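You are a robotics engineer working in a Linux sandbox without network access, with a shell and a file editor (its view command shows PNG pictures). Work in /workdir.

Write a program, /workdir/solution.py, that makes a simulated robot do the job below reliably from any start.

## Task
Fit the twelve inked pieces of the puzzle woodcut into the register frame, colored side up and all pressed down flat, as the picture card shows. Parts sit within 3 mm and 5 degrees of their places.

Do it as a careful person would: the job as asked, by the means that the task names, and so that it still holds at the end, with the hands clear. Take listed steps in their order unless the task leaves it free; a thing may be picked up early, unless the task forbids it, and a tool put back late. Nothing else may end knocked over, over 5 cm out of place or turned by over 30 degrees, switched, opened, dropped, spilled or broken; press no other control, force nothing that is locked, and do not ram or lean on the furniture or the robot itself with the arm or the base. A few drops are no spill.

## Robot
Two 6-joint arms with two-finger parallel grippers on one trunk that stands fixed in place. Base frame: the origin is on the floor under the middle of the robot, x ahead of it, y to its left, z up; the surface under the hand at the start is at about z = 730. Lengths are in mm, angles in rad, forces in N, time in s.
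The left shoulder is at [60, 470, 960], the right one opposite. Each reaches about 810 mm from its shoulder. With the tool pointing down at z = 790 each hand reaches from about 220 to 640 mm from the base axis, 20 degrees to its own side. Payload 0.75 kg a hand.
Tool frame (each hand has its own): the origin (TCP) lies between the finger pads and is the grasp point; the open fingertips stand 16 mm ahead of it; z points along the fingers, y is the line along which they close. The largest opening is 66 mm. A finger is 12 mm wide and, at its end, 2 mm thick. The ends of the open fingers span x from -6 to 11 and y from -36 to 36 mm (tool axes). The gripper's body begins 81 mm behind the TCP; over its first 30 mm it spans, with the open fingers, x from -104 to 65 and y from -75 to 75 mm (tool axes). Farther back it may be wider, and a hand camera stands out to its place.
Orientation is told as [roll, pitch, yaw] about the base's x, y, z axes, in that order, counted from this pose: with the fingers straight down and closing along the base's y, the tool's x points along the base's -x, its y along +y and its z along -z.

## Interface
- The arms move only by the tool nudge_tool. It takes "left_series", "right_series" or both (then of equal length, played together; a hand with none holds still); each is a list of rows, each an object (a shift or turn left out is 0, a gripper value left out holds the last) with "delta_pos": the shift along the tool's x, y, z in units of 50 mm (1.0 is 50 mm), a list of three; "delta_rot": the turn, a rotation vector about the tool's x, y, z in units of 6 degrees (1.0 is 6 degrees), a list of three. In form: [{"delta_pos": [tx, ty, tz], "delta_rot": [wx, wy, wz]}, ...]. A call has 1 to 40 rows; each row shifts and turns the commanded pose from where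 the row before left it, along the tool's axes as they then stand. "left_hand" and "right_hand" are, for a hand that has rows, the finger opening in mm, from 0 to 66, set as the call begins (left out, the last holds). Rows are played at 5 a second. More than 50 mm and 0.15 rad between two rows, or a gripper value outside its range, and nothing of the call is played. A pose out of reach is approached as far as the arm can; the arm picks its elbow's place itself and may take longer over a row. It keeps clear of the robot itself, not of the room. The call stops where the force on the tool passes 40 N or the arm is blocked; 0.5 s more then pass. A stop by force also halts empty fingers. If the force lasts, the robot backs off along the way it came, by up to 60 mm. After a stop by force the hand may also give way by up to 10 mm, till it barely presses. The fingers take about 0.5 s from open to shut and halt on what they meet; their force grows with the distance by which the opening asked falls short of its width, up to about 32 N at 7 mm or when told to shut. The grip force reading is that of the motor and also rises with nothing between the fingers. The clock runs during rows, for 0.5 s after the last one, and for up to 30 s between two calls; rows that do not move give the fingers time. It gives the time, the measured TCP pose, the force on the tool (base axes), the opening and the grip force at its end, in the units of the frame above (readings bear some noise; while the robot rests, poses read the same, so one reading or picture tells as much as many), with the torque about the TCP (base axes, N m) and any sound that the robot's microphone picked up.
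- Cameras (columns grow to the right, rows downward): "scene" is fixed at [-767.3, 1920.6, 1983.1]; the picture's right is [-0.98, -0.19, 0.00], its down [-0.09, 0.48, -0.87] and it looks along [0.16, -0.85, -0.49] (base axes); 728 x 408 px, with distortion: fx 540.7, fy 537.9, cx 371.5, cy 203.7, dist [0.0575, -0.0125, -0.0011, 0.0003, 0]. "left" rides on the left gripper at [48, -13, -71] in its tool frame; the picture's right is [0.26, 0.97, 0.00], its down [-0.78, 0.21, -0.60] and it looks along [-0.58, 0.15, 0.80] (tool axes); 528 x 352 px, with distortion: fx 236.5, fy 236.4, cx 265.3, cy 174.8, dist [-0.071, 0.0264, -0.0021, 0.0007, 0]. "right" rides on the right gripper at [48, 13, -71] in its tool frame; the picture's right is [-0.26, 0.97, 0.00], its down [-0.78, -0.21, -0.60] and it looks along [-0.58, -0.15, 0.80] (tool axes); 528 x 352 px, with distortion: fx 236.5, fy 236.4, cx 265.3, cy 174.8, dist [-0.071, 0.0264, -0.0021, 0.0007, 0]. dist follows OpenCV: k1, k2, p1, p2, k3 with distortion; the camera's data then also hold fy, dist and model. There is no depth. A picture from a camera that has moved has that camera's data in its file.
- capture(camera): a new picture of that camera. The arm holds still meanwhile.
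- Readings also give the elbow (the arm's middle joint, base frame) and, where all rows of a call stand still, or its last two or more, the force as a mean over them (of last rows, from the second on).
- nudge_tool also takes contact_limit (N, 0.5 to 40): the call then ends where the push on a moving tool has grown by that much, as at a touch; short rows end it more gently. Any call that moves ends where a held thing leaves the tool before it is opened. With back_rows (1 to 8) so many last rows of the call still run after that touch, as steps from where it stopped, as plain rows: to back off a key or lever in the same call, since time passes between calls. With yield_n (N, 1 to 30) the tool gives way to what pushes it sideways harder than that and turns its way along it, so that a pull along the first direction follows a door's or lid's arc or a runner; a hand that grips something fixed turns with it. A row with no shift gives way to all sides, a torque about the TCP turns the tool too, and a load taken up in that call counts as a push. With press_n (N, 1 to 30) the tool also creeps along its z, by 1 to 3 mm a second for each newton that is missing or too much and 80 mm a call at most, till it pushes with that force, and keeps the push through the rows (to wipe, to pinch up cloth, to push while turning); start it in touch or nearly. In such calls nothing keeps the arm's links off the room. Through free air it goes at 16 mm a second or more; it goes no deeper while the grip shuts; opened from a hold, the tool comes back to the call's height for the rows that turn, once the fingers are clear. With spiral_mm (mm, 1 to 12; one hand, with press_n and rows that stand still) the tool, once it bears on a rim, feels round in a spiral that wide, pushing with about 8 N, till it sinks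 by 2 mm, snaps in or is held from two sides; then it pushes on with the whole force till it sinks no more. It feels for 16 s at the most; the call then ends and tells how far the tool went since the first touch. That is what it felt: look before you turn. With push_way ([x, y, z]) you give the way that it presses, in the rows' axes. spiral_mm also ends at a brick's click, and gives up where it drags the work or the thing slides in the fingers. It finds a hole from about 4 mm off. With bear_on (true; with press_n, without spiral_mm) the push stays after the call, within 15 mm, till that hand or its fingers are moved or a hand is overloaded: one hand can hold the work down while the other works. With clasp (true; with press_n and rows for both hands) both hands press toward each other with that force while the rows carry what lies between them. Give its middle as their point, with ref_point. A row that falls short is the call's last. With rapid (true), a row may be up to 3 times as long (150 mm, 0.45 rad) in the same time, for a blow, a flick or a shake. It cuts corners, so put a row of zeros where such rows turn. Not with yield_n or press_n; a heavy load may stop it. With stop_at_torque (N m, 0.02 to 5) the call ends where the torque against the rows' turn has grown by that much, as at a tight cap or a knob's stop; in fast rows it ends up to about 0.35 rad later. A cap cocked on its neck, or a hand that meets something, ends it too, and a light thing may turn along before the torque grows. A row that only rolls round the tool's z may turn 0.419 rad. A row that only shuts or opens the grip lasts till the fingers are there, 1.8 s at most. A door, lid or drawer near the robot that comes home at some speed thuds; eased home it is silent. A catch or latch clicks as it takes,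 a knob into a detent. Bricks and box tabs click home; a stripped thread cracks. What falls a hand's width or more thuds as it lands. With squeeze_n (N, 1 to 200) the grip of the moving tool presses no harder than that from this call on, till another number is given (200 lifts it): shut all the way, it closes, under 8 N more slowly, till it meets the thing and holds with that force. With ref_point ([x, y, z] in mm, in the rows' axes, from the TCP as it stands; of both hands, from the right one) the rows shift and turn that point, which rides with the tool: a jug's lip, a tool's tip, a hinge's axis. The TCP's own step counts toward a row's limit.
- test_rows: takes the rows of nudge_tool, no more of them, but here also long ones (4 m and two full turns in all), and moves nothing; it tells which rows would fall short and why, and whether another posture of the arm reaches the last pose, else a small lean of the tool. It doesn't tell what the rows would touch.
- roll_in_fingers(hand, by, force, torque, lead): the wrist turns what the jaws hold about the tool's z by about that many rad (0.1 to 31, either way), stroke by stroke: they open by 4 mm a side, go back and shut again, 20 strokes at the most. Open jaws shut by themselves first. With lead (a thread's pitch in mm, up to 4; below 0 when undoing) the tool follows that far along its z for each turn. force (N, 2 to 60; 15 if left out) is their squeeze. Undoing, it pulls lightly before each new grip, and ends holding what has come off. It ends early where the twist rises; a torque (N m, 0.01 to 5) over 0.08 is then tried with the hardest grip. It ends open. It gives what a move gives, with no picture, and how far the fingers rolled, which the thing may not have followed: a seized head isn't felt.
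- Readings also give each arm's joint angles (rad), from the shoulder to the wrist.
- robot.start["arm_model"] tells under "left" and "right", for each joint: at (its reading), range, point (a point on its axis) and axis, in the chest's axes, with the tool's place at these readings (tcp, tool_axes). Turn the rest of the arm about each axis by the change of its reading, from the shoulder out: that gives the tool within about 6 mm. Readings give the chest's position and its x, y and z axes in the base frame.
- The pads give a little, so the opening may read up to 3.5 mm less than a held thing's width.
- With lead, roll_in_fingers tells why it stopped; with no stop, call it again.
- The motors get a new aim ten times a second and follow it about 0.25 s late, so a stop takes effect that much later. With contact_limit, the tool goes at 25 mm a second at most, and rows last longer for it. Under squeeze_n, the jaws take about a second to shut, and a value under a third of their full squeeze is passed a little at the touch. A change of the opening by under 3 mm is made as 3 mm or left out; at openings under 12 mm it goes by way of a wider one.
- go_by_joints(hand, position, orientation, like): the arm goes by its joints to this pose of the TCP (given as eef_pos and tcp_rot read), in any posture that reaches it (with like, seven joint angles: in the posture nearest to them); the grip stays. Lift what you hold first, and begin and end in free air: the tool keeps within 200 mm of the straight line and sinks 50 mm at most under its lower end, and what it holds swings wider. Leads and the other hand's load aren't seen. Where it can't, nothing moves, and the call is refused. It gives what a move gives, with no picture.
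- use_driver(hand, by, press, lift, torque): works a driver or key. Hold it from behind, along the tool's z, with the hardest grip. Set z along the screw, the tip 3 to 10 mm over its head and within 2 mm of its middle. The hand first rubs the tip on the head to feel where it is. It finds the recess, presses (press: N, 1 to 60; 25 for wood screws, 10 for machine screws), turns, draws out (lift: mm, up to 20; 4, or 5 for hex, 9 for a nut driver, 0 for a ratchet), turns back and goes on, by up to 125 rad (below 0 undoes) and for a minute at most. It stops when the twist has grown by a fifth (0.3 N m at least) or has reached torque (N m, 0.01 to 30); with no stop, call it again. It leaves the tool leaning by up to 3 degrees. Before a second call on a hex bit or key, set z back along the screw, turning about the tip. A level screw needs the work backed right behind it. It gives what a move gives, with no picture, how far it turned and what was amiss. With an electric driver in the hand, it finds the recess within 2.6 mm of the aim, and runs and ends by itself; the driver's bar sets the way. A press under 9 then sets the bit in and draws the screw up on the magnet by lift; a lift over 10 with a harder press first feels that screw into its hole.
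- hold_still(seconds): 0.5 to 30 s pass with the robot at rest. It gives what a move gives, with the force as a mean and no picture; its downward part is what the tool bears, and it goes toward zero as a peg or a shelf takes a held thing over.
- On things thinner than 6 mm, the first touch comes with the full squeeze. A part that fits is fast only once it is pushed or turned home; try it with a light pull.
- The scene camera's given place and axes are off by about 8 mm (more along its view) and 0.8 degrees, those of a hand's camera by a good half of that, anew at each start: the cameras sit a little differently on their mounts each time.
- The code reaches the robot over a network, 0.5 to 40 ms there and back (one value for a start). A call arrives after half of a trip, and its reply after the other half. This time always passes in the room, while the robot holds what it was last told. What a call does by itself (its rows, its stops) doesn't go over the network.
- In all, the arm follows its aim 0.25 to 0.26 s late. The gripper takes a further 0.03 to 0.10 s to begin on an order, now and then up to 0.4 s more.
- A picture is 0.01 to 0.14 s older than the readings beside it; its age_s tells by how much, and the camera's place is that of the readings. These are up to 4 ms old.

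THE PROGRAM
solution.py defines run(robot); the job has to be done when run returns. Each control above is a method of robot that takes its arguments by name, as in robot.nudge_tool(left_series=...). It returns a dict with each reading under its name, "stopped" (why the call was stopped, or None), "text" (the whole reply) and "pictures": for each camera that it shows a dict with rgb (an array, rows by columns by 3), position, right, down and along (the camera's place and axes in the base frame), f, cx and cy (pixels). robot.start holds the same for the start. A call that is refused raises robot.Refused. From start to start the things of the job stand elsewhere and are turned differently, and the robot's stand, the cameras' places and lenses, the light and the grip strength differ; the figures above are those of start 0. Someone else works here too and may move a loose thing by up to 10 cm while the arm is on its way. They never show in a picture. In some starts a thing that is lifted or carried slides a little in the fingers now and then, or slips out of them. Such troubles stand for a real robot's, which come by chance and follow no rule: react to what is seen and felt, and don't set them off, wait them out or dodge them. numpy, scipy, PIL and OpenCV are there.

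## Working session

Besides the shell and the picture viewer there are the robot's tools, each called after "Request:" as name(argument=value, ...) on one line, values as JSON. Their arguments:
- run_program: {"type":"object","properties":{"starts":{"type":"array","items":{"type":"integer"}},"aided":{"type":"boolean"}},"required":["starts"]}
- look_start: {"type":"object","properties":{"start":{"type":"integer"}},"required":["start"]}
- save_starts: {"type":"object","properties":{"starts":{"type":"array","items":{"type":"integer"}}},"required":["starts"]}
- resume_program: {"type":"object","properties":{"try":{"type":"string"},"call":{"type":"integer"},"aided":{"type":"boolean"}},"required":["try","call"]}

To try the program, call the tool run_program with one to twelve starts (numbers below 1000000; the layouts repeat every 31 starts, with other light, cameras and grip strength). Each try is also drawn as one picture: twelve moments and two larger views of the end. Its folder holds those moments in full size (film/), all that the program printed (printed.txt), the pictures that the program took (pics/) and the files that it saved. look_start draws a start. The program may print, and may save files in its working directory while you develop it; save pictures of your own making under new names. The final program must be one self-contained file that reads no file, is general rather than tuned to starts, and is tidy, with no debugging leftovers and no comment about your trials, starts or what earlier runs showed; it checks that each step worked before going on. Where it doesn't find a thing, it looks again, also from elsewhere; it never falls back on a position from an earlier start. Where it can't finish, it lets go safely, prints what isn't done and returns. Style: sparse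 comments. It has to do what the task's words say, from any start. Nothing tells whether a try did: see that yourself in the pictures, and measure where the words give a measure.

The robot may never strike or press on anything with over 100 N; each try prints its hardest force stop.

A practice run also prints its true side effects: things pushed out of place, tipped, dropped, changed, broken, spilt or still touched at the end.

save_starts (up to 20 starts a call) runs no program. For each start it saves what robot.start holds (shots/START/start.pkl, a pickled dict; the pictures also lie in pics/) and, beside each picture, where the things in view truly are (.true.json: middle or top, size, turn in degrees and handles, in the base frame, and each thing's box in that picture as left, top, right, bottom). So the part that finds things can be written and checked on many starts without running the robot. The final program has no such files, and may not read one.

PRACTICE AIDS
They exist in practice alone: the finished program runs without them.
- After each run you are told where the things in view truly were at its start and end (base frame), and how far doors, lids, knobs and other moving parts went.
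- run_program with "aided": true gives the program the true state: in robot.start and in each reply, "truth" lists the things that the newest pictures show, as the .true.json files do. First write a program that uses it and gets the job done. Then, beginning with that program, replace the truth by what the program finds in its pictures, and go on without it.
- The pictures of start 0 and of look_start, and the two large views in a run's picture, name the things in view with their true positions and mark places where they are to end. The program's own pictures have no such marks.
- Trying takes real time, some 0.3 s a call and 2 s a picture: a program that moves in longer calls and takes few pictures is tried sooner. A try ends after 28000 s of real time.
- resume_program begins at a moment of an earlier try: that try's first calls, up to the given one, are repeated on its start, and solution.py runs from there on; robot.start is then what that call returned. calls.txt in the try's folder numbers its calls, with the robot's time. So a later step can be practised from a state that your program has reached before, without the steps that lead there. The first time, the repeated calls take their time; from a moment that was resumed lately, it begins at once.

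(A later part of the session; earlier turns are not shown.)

```bash
cd /workdir; ls; ls dev src; wc -l src/*; cat src/a_base.py src/e_plan.py
```

```text
dev
pics
runs
shots
solution.py
src
start0
dev:
Cs0.pkl
Cs1.pkl
W0.pkl
ba0.py
boot.pkl
boot.py
build.sh
card.png
card.py
card2.py
cardH.pkl
cardU.pkl
col.py
data.py
ed.py
env.py
finger.pkl
finger.py
fit0.py
frames.pkl
fric.py
fric_an.py
fric_an2.py
geo.py
hook.py
hull.py
hull2.py
kfit.py
kin.py
lay1.pkl
lay11.pkl
lay13.pkl
lay15.pkl
lay16.pkl
lay17.pkl
lay18.pkl
lay19.pkl
lay2.pkl
lay3.pkl
lay4.pkl
lay5.pkl
lay6.pkl
lay7.pkl
lay8.pkl
lay9.pkl
mont.py
n.sh
plot.py
pred_left.pkl
pred_right.pkl
show.py
survey.py
survey2.py
t_card.py
t_cor.py
t_edge.py
t_entry.py
t_fing.py
t_fit.py
t_fric.py
t_fric2.py
t_fric3.py
t_gr.py
t_jit.py
t_jit2.py
t_jit3.py
t_jit4.py
t_noise.py
t_plan.py
t_plan2.py
t_play.py
t_q.py
t_st.py
t_st2.py
t_surv.py
t_tau.py
t_x.py
x_body.py
x_jit.py
x_noise.py
x_res.py

src:
a_base.py
b_edges.py
b_find.py
c_model.py
d_eyes.py
e_plan.py
f_arm.py
g_job.py
h_job.py
  208 src/a_base.py
  147 src/b_edges.py
  160 src/b_find.py
  148 src/c_model.py
  246 src/d_eyes.py
  154 src/e_plan.py
  201 src/f_arm.py
  180 src/g_job.py
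  423 src/h_job.py
 1867 total
"""Fits the twelve pieces of the puzzle woodcut into the register frame.

The hand cameras find the frame and the pieces by their edges, and the same
pictures calibrate the arms. Lengths are in mm, angles in rad.
"""
from collections import Counter
from itertools import product

import cv2
import numpy as np
from scipy.ndimage import minimum_filter1d
from scipy.spatial.transform import Rotation

DEG = np.pi / 180


# ---------------------------------------------------------------- poses

def pose(rotation=np.eye(3), position=(0, 0, 0)):
    m = np.eye(4)
    m[:3, :3], m[:3, 3] = rotation, position
    return m


def shift(x=0, y=0, z=0):
    return pose(position=(x, y, z))


def turn(axis, angle):
    m = np.eye(4)
    i, j = (axis + 1) % 3, (axis + 2) % 3
    m[i, i] = m[j, j] = np.cos(angle)
    m[j, i] = np.sin(angle)
    m[i, j] = -m[j, i]
    return m


def flat(x, y, yaw, z=0):
    return shift(x, y, z) @ turn(2, yaw)


def inverse(m):
    return pose(m[:3, :3].T, -m[:3, :3].T @ m[:3, 3])


def apply(m, points):
    return points @ m[:3, :3].T + m[:3, 3]


def motion(v):
    return pose(cv2.Rodrigues(np.array(v[3:], float))[0], v[:3])


def twist(m):
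    return np.r_[m[:3, 3], Rotation.from_matrix(m[:3, :3]).as_rotvec()]


def adjoint(m):
    a = np.zeros((6, 6))
    a[:3, :3] = a[3:, 3:] = m[:3, :3]
    a[:3, 3:] = np.cross(m[:3, 3], m[:3, :3].T).T
    return a


def yaw_of(m):
    return np.arctan2(m[1, 0], m[0, 0])


def tilt_of(m):
    return np.arccos(np.clip(m[2, 2], -1, 1))


def wrap(angle):
    return (angle + np.pi) % (2 * np.pi) - np.pi


def spread(xy, z, tilt, yaw):
    return np.diag(np.square([xy, xy, z, tilt * DEG, tilt * DEG, yaw * DEG]))


# ---------------------------------------------------------------- outlines

def normals(outline):
    """Outward unit normals of a counter-clockwise outline's edges."""
    t = np.roll(outline, -1, 0) - outline
    return np.c_[t[:, 1], -t[:, 0]] / np.linalg.norm(t, axis=1)[:, None]


def grown(outline, by):
    n = normals(outline)
    m = np.roll(n, 1, 0)
    return outline + by * (n + m) / (1 + (n * m).sum(1))[:, None]


def distance(outline, points):
    """Signed distance of points from an outline, negative inside."""
    t = np.roll(outline, -1, 0) - outline
    d = points[..., None, :2] - outline
    s = np.clip((d * t).sum(-1) / (t * t).sum(-1), 0, 1)
    gap = np.sqrt(np.square(d - s[..., None] * t).sum(-1).min(-1))
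    spans = (d[..., 1] < 0) != (d[..., 1] < t[:, 1])
    left = (t[:, 0] * d[..., 1] - t[:, 1] * d[..., 0]) * t[:, 1] > 0
    return np.where((spans & left).sum(-1) % 2, -gap, gap)


def rim(outline, step):
    return np.concatenate([
        np.linspace(a, b, int(np.linalg.norm(b - a) / step) + 1, endpoint=False)
        for a, b in zip(outline, np.roll(outline, -1, 0))])


def grid(xs, ys):
    return np.stack(np.meshgrid(xs, ys), -1)


def lifted(points, z):
    return np.concatenate([points, np.full(points.shape[:-1] + (1,), float(z))], -1)


def rectangle(a, b):
    return np.array([[-a, -b], [a, -b], [a, b], [-a, b]], float)


# ---------------------------------------------------------------- the puzzle

TABLE = 730.0
THICK = 18.0
RAIL = 17.8
FLOOR = 9.0
INNER = rectangle(90.4, 67.9)
OUTER = rectangle(110.0, 87.5)

# The block as the picture card shows it: x to the right, y up, 180 x 135.
DRAWING = {
    'grey': [(0, 0), (56, 0), (52, 20), (32, 34), (0, 38)],
    'blue': [(56, 0), (130, 0), (124, 24), (102, 18), (80, 24), (52, 20)],
    'teal': [(130, 0), (180, 0), (180, 50), (138, 50), (124, 24)],
    'green': [(0, 38), (32, 34), (52, 20), (80, 24), (68, 50), (50, 66), (18, 66), (0, 72)],
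    'brown': [(80, 24), (102, 18), (124, 24), (138, 50), (68, 50)],
    'yellow': [(126, 50), (180, 50), (180, 80), (170, 93), (153, 99), (136, 93), (126, 80)],
    'white': [(84, 50), (126, 50), (126, 104), (102, 114), (84, 88)],
    'pink': [(50, 66), (68, 50), (84, 50), (84, 88), (68, 104), (46, 110)],
    'red': [(18, 66), (50, 66), (46, 110), (34, 122), (22, 110)],
    'black': [(0, 72), (18, 66), (22, 110), (34, 122), (34, 135), (0, 135)],
    'purple': [(34, 135), (34, 122), (46, 110), (68, 104), (84, 88), (102, 114), (108, 135)],
    'orange': [(108, 135), (102, 114), (126, 104), (126, 80), (136, 93), (153, 99), (170, 93),
               (180, 80), (180, 135)],
}
OUTLINE, HOME = {}, {}
for _name, _corners in DRAWING.items():
    _cut = grown(np.array(_corners, float), -0.4)
    _middle = (_cut.min(0) + _cut.max(0)) / 2
    OUTLINE[_name], HOME[_name] = _cut - _middle, _middle - (90, 67.5)
PIECES = list(DRAWING)


def borders(name):
    """For each neighbour, outward normal times length of the shared border."""
    points = rim(np.array(DRAWING[name], float), 1)
    steps, out = np.roll(points, -1, 0) - points, normals(points)
    facing = {n: distance(np.array(DRAWING[n], float), points + steps / 2 + out) < 0 for n in PIECES if n != name}
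    return {n: np.linalg.norm(steps[f], axis=1) @ out[f] for n, f in facing.items() if f.sum() > 3}


BORDERS = {n: borders(n) for n in PIECES}


# ---------------------------------------------------------------- the arms

HANDS = ('left', 'right')
SIDE = {'left': 1, 'right': -1}
SHOULDER = {h: np.array([60.0, 470.0 * SIDE[h], 960.0]) for h in HANDS}
SIGNS = {'left': np.array([-1, 1, 1, -1, 1, -1]), 'right': np.ones(6)}
AXES = (2, 1, 1, 2, 1, 2)
LINKS = ((0, 0, 0), (60, 0, 300), (0, 0, 300), (0, 0, 0), (0, 0, 0), (0, 0, 199.8))
LOWEST = np.array([-3.054, -1.815, 0.035, -3.054, -1.833, -3.054])
HIGHEST = np.array([3.054, 1.222, 3.107, 3.054, 2.199, 3.054])
DOWN = pose(np.diag([-1.0, 1.0, -1.0]))


def forward(hand, q, with_axes=False):
    m = pose(position=SHOULDER[hand])
    screws = []
    for axis, link, angle, sign in zip(AXES, LINKS, q, SIGNS[hand]):
        if with_axes:
            screws.append(sign * np.r_[np.cross(m[:3, 3], m[:3, axis]), m[:3, axis]])
        m = m @ turn(axis, sign * angle) @ shift(*link)
    return (m, np.array(screws).T) if with_axes else m


def backward(hand, m):
    """Joint angles for a tool pose (or a stack of them), elbow up; NaN out of reach."""
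    w = m[..., :3, 3] - m[..., :3, 2] * LINKS[5][2] - SHOULDER[hand]
    upper, fore, crook = np.hypot(60, 300), 300, np.arctan2(60, 300)
    c = ((w * w).sum(-1) - upper ** 2 - fore ** 2) / (2 * upper * fore)
    bend = np.arccos(np.where(np.abs(c) <= 1, c, np.nan))
    q1 = np.arctan2(w[..., 1], w[..., 0])
    q2 = (np.arctan2(np.hypot(w[..., 0], w[..., 1]), w[..., 2]) - crook
          - np.arctan2(fore * np.sin(bend), upper + fore * np.cos(bend)))
    q3 = bend + crook
    c1, s1, c2, s2 = np.cos(q1), np.sin(q1), np.cos(q2 + q3), np.sin(q2 + q3)
    forearm = np.stack([np.stack([c1 * c2, s1 * c2, -s2], -1),
                        np.stack([-s1, c1, 0 * c1], -1),
                        np.stack([c1 * s2, s1 * s2, c2], -1)], -2)
    r = forearm @ m[..., :3, :3]
    wrist = (np.arctan2(r[..., 1, 2], r[..., 0, 2]), np.arccos(np.clip(r[..., 2, 2], -1, 1)),
             np.arctan2(r[..., 2, 1], -r[..., 2, 0]))
    return np.stack((q1, q2, q3) + wrist, -1) * SIGNS[hand]


# ---------------------------------------------------------------- grasps and room

HOVER = 32.0
TRUNK = 168.0
LEANS = np.arange(-36, 45, 4) * DEG
BODY = np.array([(-104, 28, -98), (-104, -28, -98), (-104, 28, -150), (-104, -28, -150), (64, 26, -66),
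                 (64, -26, -66), (28, 75, -81), (28, -75, -81), (-28, 75, -81), (-28, -75, -81),
                 (28, 60, -45), (28, -60, -45), (-28, 55, -50), (-28, -55, -50),
                 (35, 35, -200), (35, -35, -200), (-35, 35, -200), (-35, -35, -200)], float)
FINGER_SKIN = np.array([(-1.5, 0, 15.5), (9, 0, 15.5), (-1.5, 2, 15.5), (9, 2, 15.5), (-5, 1, 6), (-4, 6, 6),
                        (11, 6, 6), (-9, 2, -5), (-7, 10, -5), (13, 10, -5)], float)


def finger_points(opening):
    points = FINGER_SKIN + np.multiply.outer(opening, (0, 0.5, 0))[..., None, :]
    return np.concatenate([points, points * (1, -1, 1)], -2)


def placed_points(poses, points):
    return points @ np.swapaxes(poses[..., :3, :3], -1, -2) + poses[..., None, :3, 3]


def pinches(name):
    """Ways to pinch a piece by its sides: (cost, pose of the fingertips' middle, width)."""
    outline = OUTLINE[name]
    points, centre = rim(outline, 0.4), FACE[name].mean(0)[:2]
    sides = np.arctan2(*normals(outline).T[::-1]) - np.pi / 2
    options = []
    for angle in np.unique(np.round(np.r_[sides, np.arange(0, np.pi, 6 * DEG)] % np.pi, 2)):
        x, y = apply(turn(2, -angle), lifted(points - centre, 0))[:, :2].T

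        def rate(middle):
            strip = np.abs(x - middle) <= 5
            if not strip.any():
                return np.inf, 0, 0
            cost, touch, flats = 0, [], 0
            for side in (1, -1):
                xs, ys = x[strip] - middle, side * y[strip]
                top = xs[ys > ys.max() - 0.15]
                outer = ys[np.abs(xs - xs[ys.argmax()]) > 2.5]
                slope = np.arctan((ys.max() - outer.max()) / 2.5) if len(outer) else 1.0
                if np.ptp(top) >= 5:
                    flats += 1
                elif np.abs(top).max() < 4.2:
                    cost += 0.7 + (slope / (35 * DEG)) ** 2
                else:
                    cost += 0.3 + (slope / (11 * DEG)) ** 2
                touch.append((top.min(), top.max()))
            apart = max(0, touch[0][0] - touch[1][1], touch[1][0] - touch[0][1])
            width = np.ptp(y[strip])
            cost += (apart / max(width, 1) / 0.25) ** 2 + (flats == 0)
            return cost, (y[strip].max() + y[strip].min()) / 2, width

        middles = np.arange(-30, 31, 1.5)
        rated = np.array([rate(m) for m in middles])
        for i in range(1, len(middles) - 1):
            cost = rated[i - 1:i + 2, 0].max() + (middles[i] / 14) ** 2
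            if cost < 8 and 14 < rated[i, 2] and rated[i - 1:i + 2, 2].max() < 56:
                options.append((cost + max(0, rated[i, 2] - 50) / 10, angle, middles[i], rated[i, 1], rated[i, 2]))
    kept = []
    for o in sorted(options):
        if all(abs(wrap(2 * (o[1] - k[1]))) > 16 * DEG or abs(o[2] - k[2]) > 7 for k in kept):
            kept.append(o)
    return [(cost, flat(*centre, angle) @ shift(middle, y, THICK), width) for cost, angle, middle, y, width in kept]


class Grasps:
    """All grasps of a piece: tool poses in its axes. The tool leans only about the line of closing."""

    def __init__(self, name):
        rows = []
        for cost, middle, width in pinches(name):
            for flip in (0, np.pi):
                for lean in LEANS:
                    depth = 6.0 - 2.5 * abs(np.sin(lean))
                    tool = middle @ shift(z=-depth) @ turn(2, flip) @ turn(1, -lean) @ DOWN @ shift(*-TIP)
                    # A positive lean lowers the camera and flattens its view.
                    awkward = (lean / (20 * DEG)) ** 2 if lean > 0 else (lean / (36 * DEG)) ** 2
                    rows.append((cost + awkward, tool, width))
        self.cost, self.tool, self.width = map(np.array, zip(*rows))
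        self.opening = np.minimum(self.width + 14, 66)


def stances():
    """Tool poses whose shut fingertips touch the origin, and how awkward they are."""
    for yaw in np.arange(0, 360, 15) * DEG:
        for lean in np.arange(-48, 33, 4) * DEG:
            tip = TIP + (5.2 * np.sign(lean), 0, 0)
            yield (lean / (30 * DEG)) ** 2, turn(2, yaw) @ turn(1, -lean) @ DOWN @ shift(*-tip)


STANCE_COST, STANCES = map(np.array, zip(*stances()))


def strain(q):
    """How uneasy postures are: 0 at ease, infinite out of range."""
    q = np.nan_to_num(q, nan=9.0)
    room = np.minimum(q - LOWEST, HIGHEST - q)
    cost = (np.maximum(0, 0.95 - q[..., 2]) / 0.25) ** 2 + (np.maximum(0, 0.15 - room[..., 1]) / 0.09) ** 2
    cost += (np.maximum(0, 0.3 - room[..., 5]) / 0.15) ** 2 + (np.maximum(0, 0.6 - q[..., 4]) / 0.25) ** 2
    fine = (room.min(-1) > 0.02) & (room[..., 5] > 0.1) & (q[..., 2] > 0.48) & (q[..., 4] > 0.25)
    return np.where(fine & (np.abs(q[..., 3]) < 1.6), cost, np.inf)


class Room:
    """Heights of what stands on the table, and the card."""

    CORNER, CELL = np.array([100, -700]), 1.0

    def __init__(self, eyes, without=None, margin=2):
        model, self.card = eyes.model, eyes.card
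        self.heights = np.full((1500, 850), TABLE, np.float32)
        frame = model.where('frame')
        if self.card is None:
            self.card = frame @ shift(y=160)
        self._raise(frame, OUTER, TABLE + RAIL)
        self._raise(frame, INNER, TABLE + FLOOR)
        others = [n for n in PIECES if n in model.base and n != without and n not in model.holder]
        for top, n in sorted((apply(model.where(n), LINES[n][:, 0])[:, 2].max(), n) for n in others):
            self._raise(model.where(n), OUTLINE[n], top)
        self.heights = cv2.dilate(self.heights, cv2.getStructuringElement(cv2.MORPH_ELLIPSE, (2 * margin + 1,) * 2))

    def _raise(self, where, outline, height):
        corners = (apply(where, lifted(outline, THICK / 2))[:, :2] - self.CORNER) / self.CELL
        cv2.fillPoly(self.heights, [np.int32(corners * 16)], float(height), shift=4)

    def above(self, points):
        cell = np.round((points[..., :2] - self.CORNER) / self.CELL).astype(int)
        rows, columns = self.heights.shape
        return points[..., 2] - self.heights[cell[..., 1].clip(0, rows - 1), cell[..., 0].clip(0, columns - 1)]

    def leeway(self, points):
        """How far points keep from the card and from the robot's trunk."""
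        p = apply(inverse(self.card @ CARD_SLOPE), points)
        card = np.maximum(np.maximum(p[..., 2], np.abs(p[..., 0]) - 220), p[..., 1] - 315)
        return np.minimum(card, np.where(points[..., 2] > TABLE + 50, points[..., 0] - TRUNK, np.inf))

    def hand_cost(self, tools, opening):
        """Cost of how near the hand comes to the card, the trunk and the table."""
        body = placed_points(tools, BODY)
        gap = np.minimum(self.leeway(body).min(-1), body[..., 2].min(-1) - TABLE - 22)
        gap = np.minimum(gap, self.leeway(placed_points(tools, finger_points(opening))).min(-1) + 6)
        return np.where(gap > 10, (np.maximum(0, 25 - gap) / 12) ** 2, np.inf)

    def finger_cost(self, tools, width, opening):
        gap = np.minimum(*[self.above(placed_points(tools, finger_points(w))).min(-1) for w in (width, opening)])
        return np.where(gap > 0.5, 0.0, np.inf)


def reach_cost(model, room, hand, tools, opening):
    low, high = (strain(model.joints_for(hand, shift(z=z) @ tools)) for z in (-2, HOVER + 12))
    return np.maximum(low, high) + room.hand_cost(tools, opening)
```

```bash
cd /workdir; cat src/f_arm.py src/g_job.py
```

```text
# ---------------------------------------------------------------- moving

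class Trouble(Exception):
    """A step did not work out."""


FRICTION = np.array([2.2, 16.3, 6.2, 2.4, 3.0, 2.6]) / 1000
SCATTER = np.array([1.0, 2.0, 3.0, 2.0, 3.0, 2.5]) / 1000
SLIGHT = 2e-4
FOLD = np.array([0, -0.55, 1, 0, -0.3, 0])
STILL = {'delta_pos': [0, 0, 0]}
DOWNWARD = np.array([0, 0, -1.0])


def sag(hand, q):
    tool, screws = forward(hand, q, True)
    rise = (screws[:3].T + np.cross(screws[3:].T, apply(tool, np.array([0, 0, -110]))))[:, 2] / 1000
    elbow = 0.06 * np.cos(q[1]) + 0.3 * np.sin(q[1])
    return (np.array([0, 3.1 + 31.5 * elbow, 2, 0, 0, 0]) - np.array([0, 21.8, 24, 60, 46, 0]) * rise) / 1000


def loading(hand, q):
    """The shoulder's friction grows with its load."""
    return np.array([1, max(0.1 + 38.3 * sag(hand, q)[1], 0.4), 1, 1, 1, 1])


class Arm:
    """Drives one arm, leading each joint by its sag and friction, which it learns as it goes."""

    def __init__(self, robot, hand, model):
        self.robot, self.hand, self.model = robot, hand, model
        self.lead = np.c_[np.zeros(6), FRICTION]
        self.doubt = np.array([np.diag([2e-3, 0.15 * f + 5e-4]) ** 2 for f in FRICTION])
        self.note(robot.start)
        self.aim, self.lost, self.opening = self.read, False, 66.0
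        picture = robot.start['pictures'][hand]
        u, _, v = np.linalg.svd(np.c_[picture['right'], picture['down'], picture['along']])
        model.mount[hand] = inverse(self.read) @ pose(u @ v, picture['position'])

    def note(self, reply):
        rotation = Rotation.from_euler('xyz', reply[self.hand + '_tcp_rot']).as_matrix()
        self.read = pose(rotation, reply[self.hand + '_eef_pos']) @ DOWN
        self.width = reply[self.hand + '_grip_width']
        self.q = backward(self.hand, self.read)
        self.model.follow(self.hand, self.q)

    def tool(self):
        return self.model.tool(self.hand)

    def joints(self, tool):
        q = self.model.joints_for(self.hand, tool)
        if not np.all((q > LOWEST) & (q < HIGHEST)):
            raise Trouble('out of reach')
        return q

    def shoot(self):
        shot = Shot(self.robot.capture(camera=self.hand)['pictures'][self.hand], self.hand, self.width)
        shot.q = self.q
        return shot

    def reset(self, q):
        """Goes to a posture by joints, which also makes the commanded pose known."""
        aim = forward(self.hand, q - sag(self.hand, q))
        angles = Rotation.from_matrix((aim @ DOWN)[:3, :3]).as_euler('xyz')
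        self.note(self.robot.go_by_joints(hand=self.hand, position=aim[:3, 3].tolist(), orientation=angles.tolist(),
                                          like=np.insert(q, 2, 0).tolist()))
        self.aim, self.lost = aim, False

    def regain(self):
        """A stop leaves the commanded pose unknown: lifts the hand clear and sets it anew."""
        self.aim = forward(self.hand, self.q - sag(self.hand, self.q))
        self.send(self.rows_to(shift(z=40) @ self.aim))
        self.reset(self.q)

    def send(self, rows):
        for i in range(0, len(rows), 40):
            reply = self.robot.nudge_tool(**{self.hand + '_series': rows[i:i + 40], self.hand + '_hand': self.opening})
            self.note(reply)
            self.lost |= bool(reply['stopped']) or 'out of reach' in reply['text']
            if reply['stopped']:
                raise Trouble(reply['stopped'])

    def grip(self, opening):
        self.opening = float(opening)
        self.send([STILL] * 3)

    def rows_to(self, aim):
        """Rows are given in steps of 0.1 mm and 0.01 degrees, as the robot takes them."""
        step, rows = twist(inverse(self.aim) @ aim), []
        for left in range(int(max(np.linalg.norm(step[:3]) / 45, np.linalg.norm(step[3:]) / 0.14)) + 1, 0, -1):
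            step = twist(inverse(self.aim) @ aim) / left
            move, angles = step[:3].round(1), (step[3:] / DEG).round(2)
            self.aim = self.aim @ motion(np.r_[move, angles * DEG])
            rows.append({'delta_pos': (move / 50).tolist(), 'delta_rot': (angles / 6).tolist()})
        return rows

    def play(self, path, free=True):
        """Follows a path of postures. Only moves in free air teach it anything."""
        hand, start, last, way, rows = self.hand, self.q, self.q, np.zeros(6), []
        offset, friction = self.lead.T
        urge = np.tanh(np.ptp(np.r_[[start], path], axis=0) / SCATTER)
        for q in path:
            moves = np.abs(q - last) > SLIGHT
            way = np.where(moves, np.sign(q - last), way)
            stops = [] if rows else [(last, 0.8)]
            last = np.where(moves, q, last)
            for posture, share in stops + [(last, 1)]:
                command = posture - sag(hand, posture) - offset + share * way * urge * friction * loading(hand, posture)
                rows += self.rows_to(forward(hand, np.clip(command, LOWEST + 0.003, HIGHEST - 0.003)))
        self.send(rows + [STILL])
        if free and not self.lost:
            way *= (np.abs(last - start) > 3 * SCATTER) * loading(hand, last)
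            self.learn(self.q - last, way, np.abs(last - start).max())

    def learn(self, error, way, moved):
        for j in range(6):
            self.doubt[j, 0, 0] += 2e-4 ** 2 + 1e-3 ** 2 * min(moved, 1)
            if way[j]:
                rate, noise = np.array([1, -way[j]]), 1.5 * SCATTER[j] * (1 + min(moved / 0.4, 1))
                gain = self.doubt[j] @ rate / (rate @ self.doubt[j] @ rate + noise ** 2)
                self.lead[j] += gain * np.clip(error[j], -3 * noise, 3 * noise)
                self.doubt[j] -= np.outer(gain, rate @ self.doubt[j])

    def relax(self):
        self.play([self.q], False)

    def slide(self, tool, free=True, step=12.0):
        """Moves in a straight line."""
        here = self.tool()
        way = twist(inverse(here) @ tool)
        count = int(max(np.linalg.norm(way[:3]) / step, np.linalg.norm(way[3:]) / 0.1)) + 2
        shares = np.sin(np.arange(1, count + 1) / count * np.pi / 2)
        self.play([self.joints(here @ motion(s * way)) for s in shares], free)
        if self.lost:
            raise Trouble('out of reach')

    def push(self, tool, way, slack, most=4.0, step=12.0):
        """Slides to a pose, and leans farther along `way` while the hand stays short. Gives whether it got there."""
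        more = 0
        for _ in range(3):
            self.slide(shift(*more * way) @ tool, False, step)
            short = -self.error(tool) @ way
            if short < slack or more == most:
                break
            more = min(more + short, most)
        return short < slack

    def rise(self, by):
        self.slide(self.raised(by))

    def raised(self, by):
        """The tool's pose so much higher, drawn toward the shoulder if it has to be."""
        here = self.tool()
        back = (SHOULDER[self.hand] - here[:3, 3]) * (1, 1, 0)
        for share in (0, 0.01, 0.02, 0.04):
            tool = shift(*(share * back)) @ shift(z=by) @ here
            if np.isfinite(self.model.joints_for(self.hand, tool)).all():
                break
        return tool

    def error(self, tool):
        """Offset of the fingertips from where that pose has them."""
        return apply(self.tool(), TIP) - apply(tool, TIP)

    def travel(self, tool, room, points, height, opening):
        """Goes to a pose by joints, with these points of the tool that high over the table and clear of the card."""
        hand, model = self.hand, self.model

        def lowest(m):
            return apply(m, points)[:, 2].min() - TABLE

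        if self.lost:
            self.regain()
        if lowest(self.tool()) < height - 8:
            self.rise(height - lowest(self.tool()))
        start, goal = self.q, self.joints(tool)
        first, last = lowest(self.tool()), lowest(tool)
        span = np.linalg.norm(tool[:3, 3] - self.tool()[:3, 3])
        count = int(max(span / 26, np.abs(goal - start).max() / 0.1)) + 3
        for fold in (0, 0.15, -0.15, 0.3, -0.3, 0.5, -0.5, 0.75, 1.0):
            path, gaps = [], []
            for share in (1 - np.cos(np.arange(1, count + 1) / count * np.pi)) / 2:
                bow = np.sin(share * np.pi)
                q = start + share * (goal - start) + fold * bow * FOLD
                level = max(first + share * (last - first), min(first, last) + min(span / 8, 10) * bow)
                for _ in range(4):
                    m = model.tool(hand, q)
                    lack = max(level - lowest(m), (TABLE + 45 - apply(m, BODY)[:, 2].min()) - 30 * (1 - bow))
                    q[1] -= lack / np.linalg.norm((m[:3, 3] - SHOULDER[hand])[:2])
                path.append(q)
                gaps.append(room.leeway(apply(model.tool(hand, q), np.r_[points, BODY])).min())
            if min(gaps) > min(20, gaps[0] - 5, gaps[-1] - 5) and min(q[2] for q in path) > 0.35:
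                break
        else:
            raise Trouble('there is no clear way')
        self.opening = float(opening)
        self.play(path[:-1] + [goal])
        if self.lost:
            self.reset(goal)


# ---------------------------------------------------------------- planning

ORDER = ['grey', 'blue', 'teal', 'green', 'brown', 'orange', 'yellow', 'purple', 'black', 'white', 'red', 'pink']
FOOT = {n: lifted(OUTLINE[n], 0) for n in PIECES}
MIDDLE = {n: FACE[n].mean(0) for n in PIECES}
LIP = RAIL - FLOOR
MOVES = grid(*[np.arange(-6, 6.1, 0.25)] * 2).reshape(-1, 2)
WAYS = np.c_[np.cos(np.arange(24) * 15 * DEG), np.sin(np.arange(24) * 15 * DEG)]
DIP, SLOPE = 4.0, 11.0


def dipped(name, way, slope, depth, move):
    """Offset of a piece whose foot falls by `slope` along `way`, to that depth below the other pieces' tops."""
    along = OUTLINE[name] @ way
    edge, angle = along.max() * way, min(np.arctan(slope / np.ptp(along)), 13 * DEG)
    return shift(*(edge + move), THICK - depth) @ motion([0, 0, 0, -angle * way[1], angle * way[0], 0]) @ shift(*-edge)


def off_rail(name, move, margin):
    """The nearest offset that keeps the piece so far from the frame's rails."""
    foot = HOME[name] + OUTLINE[name]
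    return np.clip(move, INNER[0] + margin - foot.min(0), INNER[2] - margin - foot.max(0))


class Planner:
    """Chooses grasps, postures and places from what the model holds."""

    def __init__(self, eyes):
        self.eyes, self.model = eyes, eyes.model
        self.grasps = {n: Grasps(n) for n in PIECES}

    def home(self, name):
        return self.model.where('frame') @ shift(*HOME[name], FLOOR)

    def offset(self, name):
        return inverse(self.home(name)) @ self.model.where(name)

    def near_home(self, name, mm, degrees):
        if name not in self.model.base or name in self.model.holder:
            return False
        m = self.offset(name)
        return np.hypot(*m[:2, 3]) < mm and abs(yaw_of(m)) < degrees * DEG

    def inside(self, name):
        """Whether the piece lies flat on the frame's floor, at or near its place."""
        return self.near_home(name, 8, 12) and abs(self.offset(name)[2, 3]) < 1.5 and tilt_of(self.offset(name)) < 2 * DEG

    def rail_gap(self, name):
        return (INNER[2] - np.abs(apply(self.offset(name), FOOT[name])[:, :2] + HOME[name])).min()

    def on_frame(self, name):
        if name not in self.model.base:
            return False
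        foot = apply(inverse(self.model.where('frame')) @ self.model.where(name), FOOT[name])
        return distance(INNER, foot).min() < 0

    def outward(self, name):
        """The way in which a piece is packed, to leave room for the neighbours still to come."""
        facing = sum((b for n, b in BORDERS[name].items() if not self.inside(n)), np.zeros(2))
        return np.clip(-facing / 12, -1, 1)

    def stance(self, points, stay, back=np.eye(4)):
        """The easiest (cost, hand, stance) with which the fingertips, set back so far, reach these points."""
        room, options = Room(self.eyes), []
        tools = np.array([shift(*p) @ STANCES @ back for p in points])
        for hand in HANDS:
            cost = reach_cost(self.model, room, hand, tools, 0.0).max(0) + STANCE_COST + 2 * (hand != stay)
            roll = np.nan_to_num(self.model.joints_for(hand, tools[0])[:, 5])
            cost += 0.4 * np.abs(roll - self.model.q[hand][5])
            options.append((cost.min(), hand, STANCES[cost.argmin()] @ back))
        return min(options, key=lambda option: option[0])

    def pick_costs(self, name, room, where):
        grasps = self.grasps[name]
        tools = where @ grasps.tool
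        cost = np.array([reach_cost(self.model, room, h, tools, grasps.opening) for h in HANDS])
        return cost + room.finger_cost(tools, grasps.width, grasps.opening)

    def place_costs(self, name, room):
        grasps = self.grasps[name]
        tools = self.home(name) @ grasps.tool
        cost = 1.5 * np.array([reach_cost(self.model, room, h, tools, grasps.opening) for h in HANDS])
        return cost + np.minimum(room.finger_cost(tools, grasps.width + 4, grasps.opening), 1.0)

    def stages(self, name, room):
        """Level poses on free table near the frame."""
        frame = self.model.where('frame')
        spots = grid(np.arange(-170, 131, 20), np.arange(-320, 321, 20)).reshape(-1, 2) + frame[:2, 3]
        free = cv2.distanceTransform(np.uint8(room.heights < TABLE + 1), cv2.DIST_L2, 5)
        cells = np.int32(spots - room.CORNER)
        gap = np.minimum(free[cells[:, 1], cells[:, 0]], room.leeway(lifted(spots, TABLE)) - 10)
        spots = spots[gap > np.linalg.norm(OUTLINE[name], axis=1).max() + 12]
        return np.array([flat(*s, yaw, TABLE) for s in spots for yaw in np.arange(0, 360, 30) * DEG]).reshape(-1, 4, 4)

    def plan(self, name, shunned):
        """Gives (hand, grasp, pose to set the piece down for a new grasp or None), or None if it can't be pinched."""
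        grasps, room, where = self.grasps[name], Room(self.eyes, name), self.model.where(name)
        pick, place = self.pick_costs(name, room, where) + shunned, self.place_costs(name, room)
        if not np.isfinite(pick).any():
            return None
        direct = pick + place + grasps.cost
        h, g = np.unravel_index(direct.argmin(), direct.shape)
        best = (direct[h, g], HANDS[h], g, None)
        first, second = 0.5 * (pick + grasps.cost), place + grasps.cost
        stages = self.stages(name, room)
        if best[0] > second.min() + first.min() + 4 and len(stages):

            def leg(cost):
                options = [(h, g) for h in (0, 1) for g in np.argsort(cost[h])[:10]]
                return options, np.array([cost[h, g] + reach_cost(
                    self.model, room, HANDS[h], stages @ grasps.tool[g], grasps.opening[g]) for h, g in options])

            (options, there), (_, on) = leg(first), leg(second)
            detour = sum(np.linalg.norm(stages[:, :2, 3] - m[:2, 3], axis=1) for m in (where, self.home(name)))
            total = there.min(0) + on.min(0) + detour / 500 + 3
            s = total.argmin()
            h, g = options[there[:, s].argmin()]
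            best = min(best, (total[s], HANDS[h], g, stages[s]), key=lambda option: option[0])
        return best[1:] if np.isfinite(best[0]) else None

    def way_out(self, name, stay):
        """A drag that brings a piece to where it can be pinched."""
        room, where = Room(self.eyes, name, 0), self.model.where(name)
        outline = apply(where, lifted(rim(OUTLINE[name], 4), 0))
        point, options = apply(where, MIDDLE[name]), []
        for angle in np.arange(0, 360, 20) * DEG:
            way = np.array([np.cos(angle), np.sin(angle), 0])
            clear = (room.above(outline + np.arange(3, 150, 3)[:, None, None] * way) > -3).all(1)
            for length in np.arange(15, 3 * np.cumprod(clear).sum() - 5, 15):
                moves = [(length + more) * way for more in (-6, 6)]
                cost = max((self.pick_costs(name, room, shift(*m) @ where) + self.grasps[name].cost).min() for m in moves)
                options.append((cost + length / 60, angle, length * way))
        for cost, _, move in sorted(options, key=lambda option: option[:2])[:20]:
            if np.isfinite(cost + self.stance([point, point + move], stay)[0]):
                return move
        raise Trouble('there is no way to take it')

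    def gap_map(self, name):
        """A function that gives how far points around the piece's place are from the pieces in the frame."""
        cell, half = 0.1, np.abs(OUTLINE[name]).max(0) + 10
        free = np.ones(np.int32(2 * half[::-1] / cell), np.uint8)
        for other in PIECES:
            if other != name and self.inside(other):
                foot = apply(inverse(self.home(name)) @ self.model.where(other), FOOT[other])
                cv2.fillPoly(free, [np.int32((foot[:, :2] + half) / cell * 16)], 0, shift=4)
        gaps = cell * (cv2.distanceTransform(free, cv2.DIST_L2, 5) - cv2.distanceTransform(1 - free, cv2.DIST_L2, 5))

        def gap(points):
            cells = np.int32((points + half) / cell + 0.5)
            return np.minimum(gaps[cells[..., 1], cells[..., 0]], 2.6)

        return gap

    def room_for(self, name):
        return self.gap_map(name)(rim(OUTLINE[name], 1.2) + MOVES[:, None]).min(1).max()

    def entry(self, name, hand, tried):
        """How the held piece dips into its gap: (way, slope, move), level or, if that is tight, with a corner first."""
        gap, room, points = self.gap_map(name), Room(self.eyes), rim(OUTLINE[name], 1.2)
        facing, far_off = normals(points), 0.12 * np.linalg.norm(MOVES, axis=1)
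        grip = inverse(self.model.where(name)) @ self.model.tool(hand)
        on_rail = np.abs(off_rail(name, MOVES, 2.6) - MOVES).max(1)
        score = 2 * gap(points + MOVES[:, None]).min(1) + 0.4 - far_off - 0.25 * on_rail
        options = [(score.max() - sum(not slope for _, slope, _ in tried), WAYS[0], 0, MOVES[score.argmax()])]
        for way in WAYS:
            offset = dipped(name, way, SLOPE, DIP, 0)
            foot = apply(offset, lifted(points, 0))
            low = foot[:, 2] < THICK - 0.7
            corner = foot[low, :2] + (THICK - foot[low, 2:]) * offset[:2, 2]
            score = 0.8 * gap(corner + MOVES[:, None]).min(1) - far_off - 0.1 * on_rail
            # Walls on both sides of the corner centre the piece as it is pushed into them.
            sides = facing[low & (gap(points + 3.5 * facing) < 0.3) & (facing @ way > 0.2)] @ (-way[1], way[0])
            wedge = min(sides.max(initial=0), -sides.min(initial=0), 0.5)
            behind = min(gap(points[facing @ way < -0.1] + 1.5 * way).min(), 1.5)
            reach = reach_cost(self.model, room, hand, self.home(name) @ offset @ grip, 66.0)
            again = sum(slope > 0 and way @ old > 0.6 for old, slope, _ in tried)
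            options.append((score.max() + 2.4 * wedge + 0.5 * behind - 0.3 * reach - again, way, SLOPE, MOVES[score.argmax()]))
        return max(options, key=lambda option: option[0])[1:]
```

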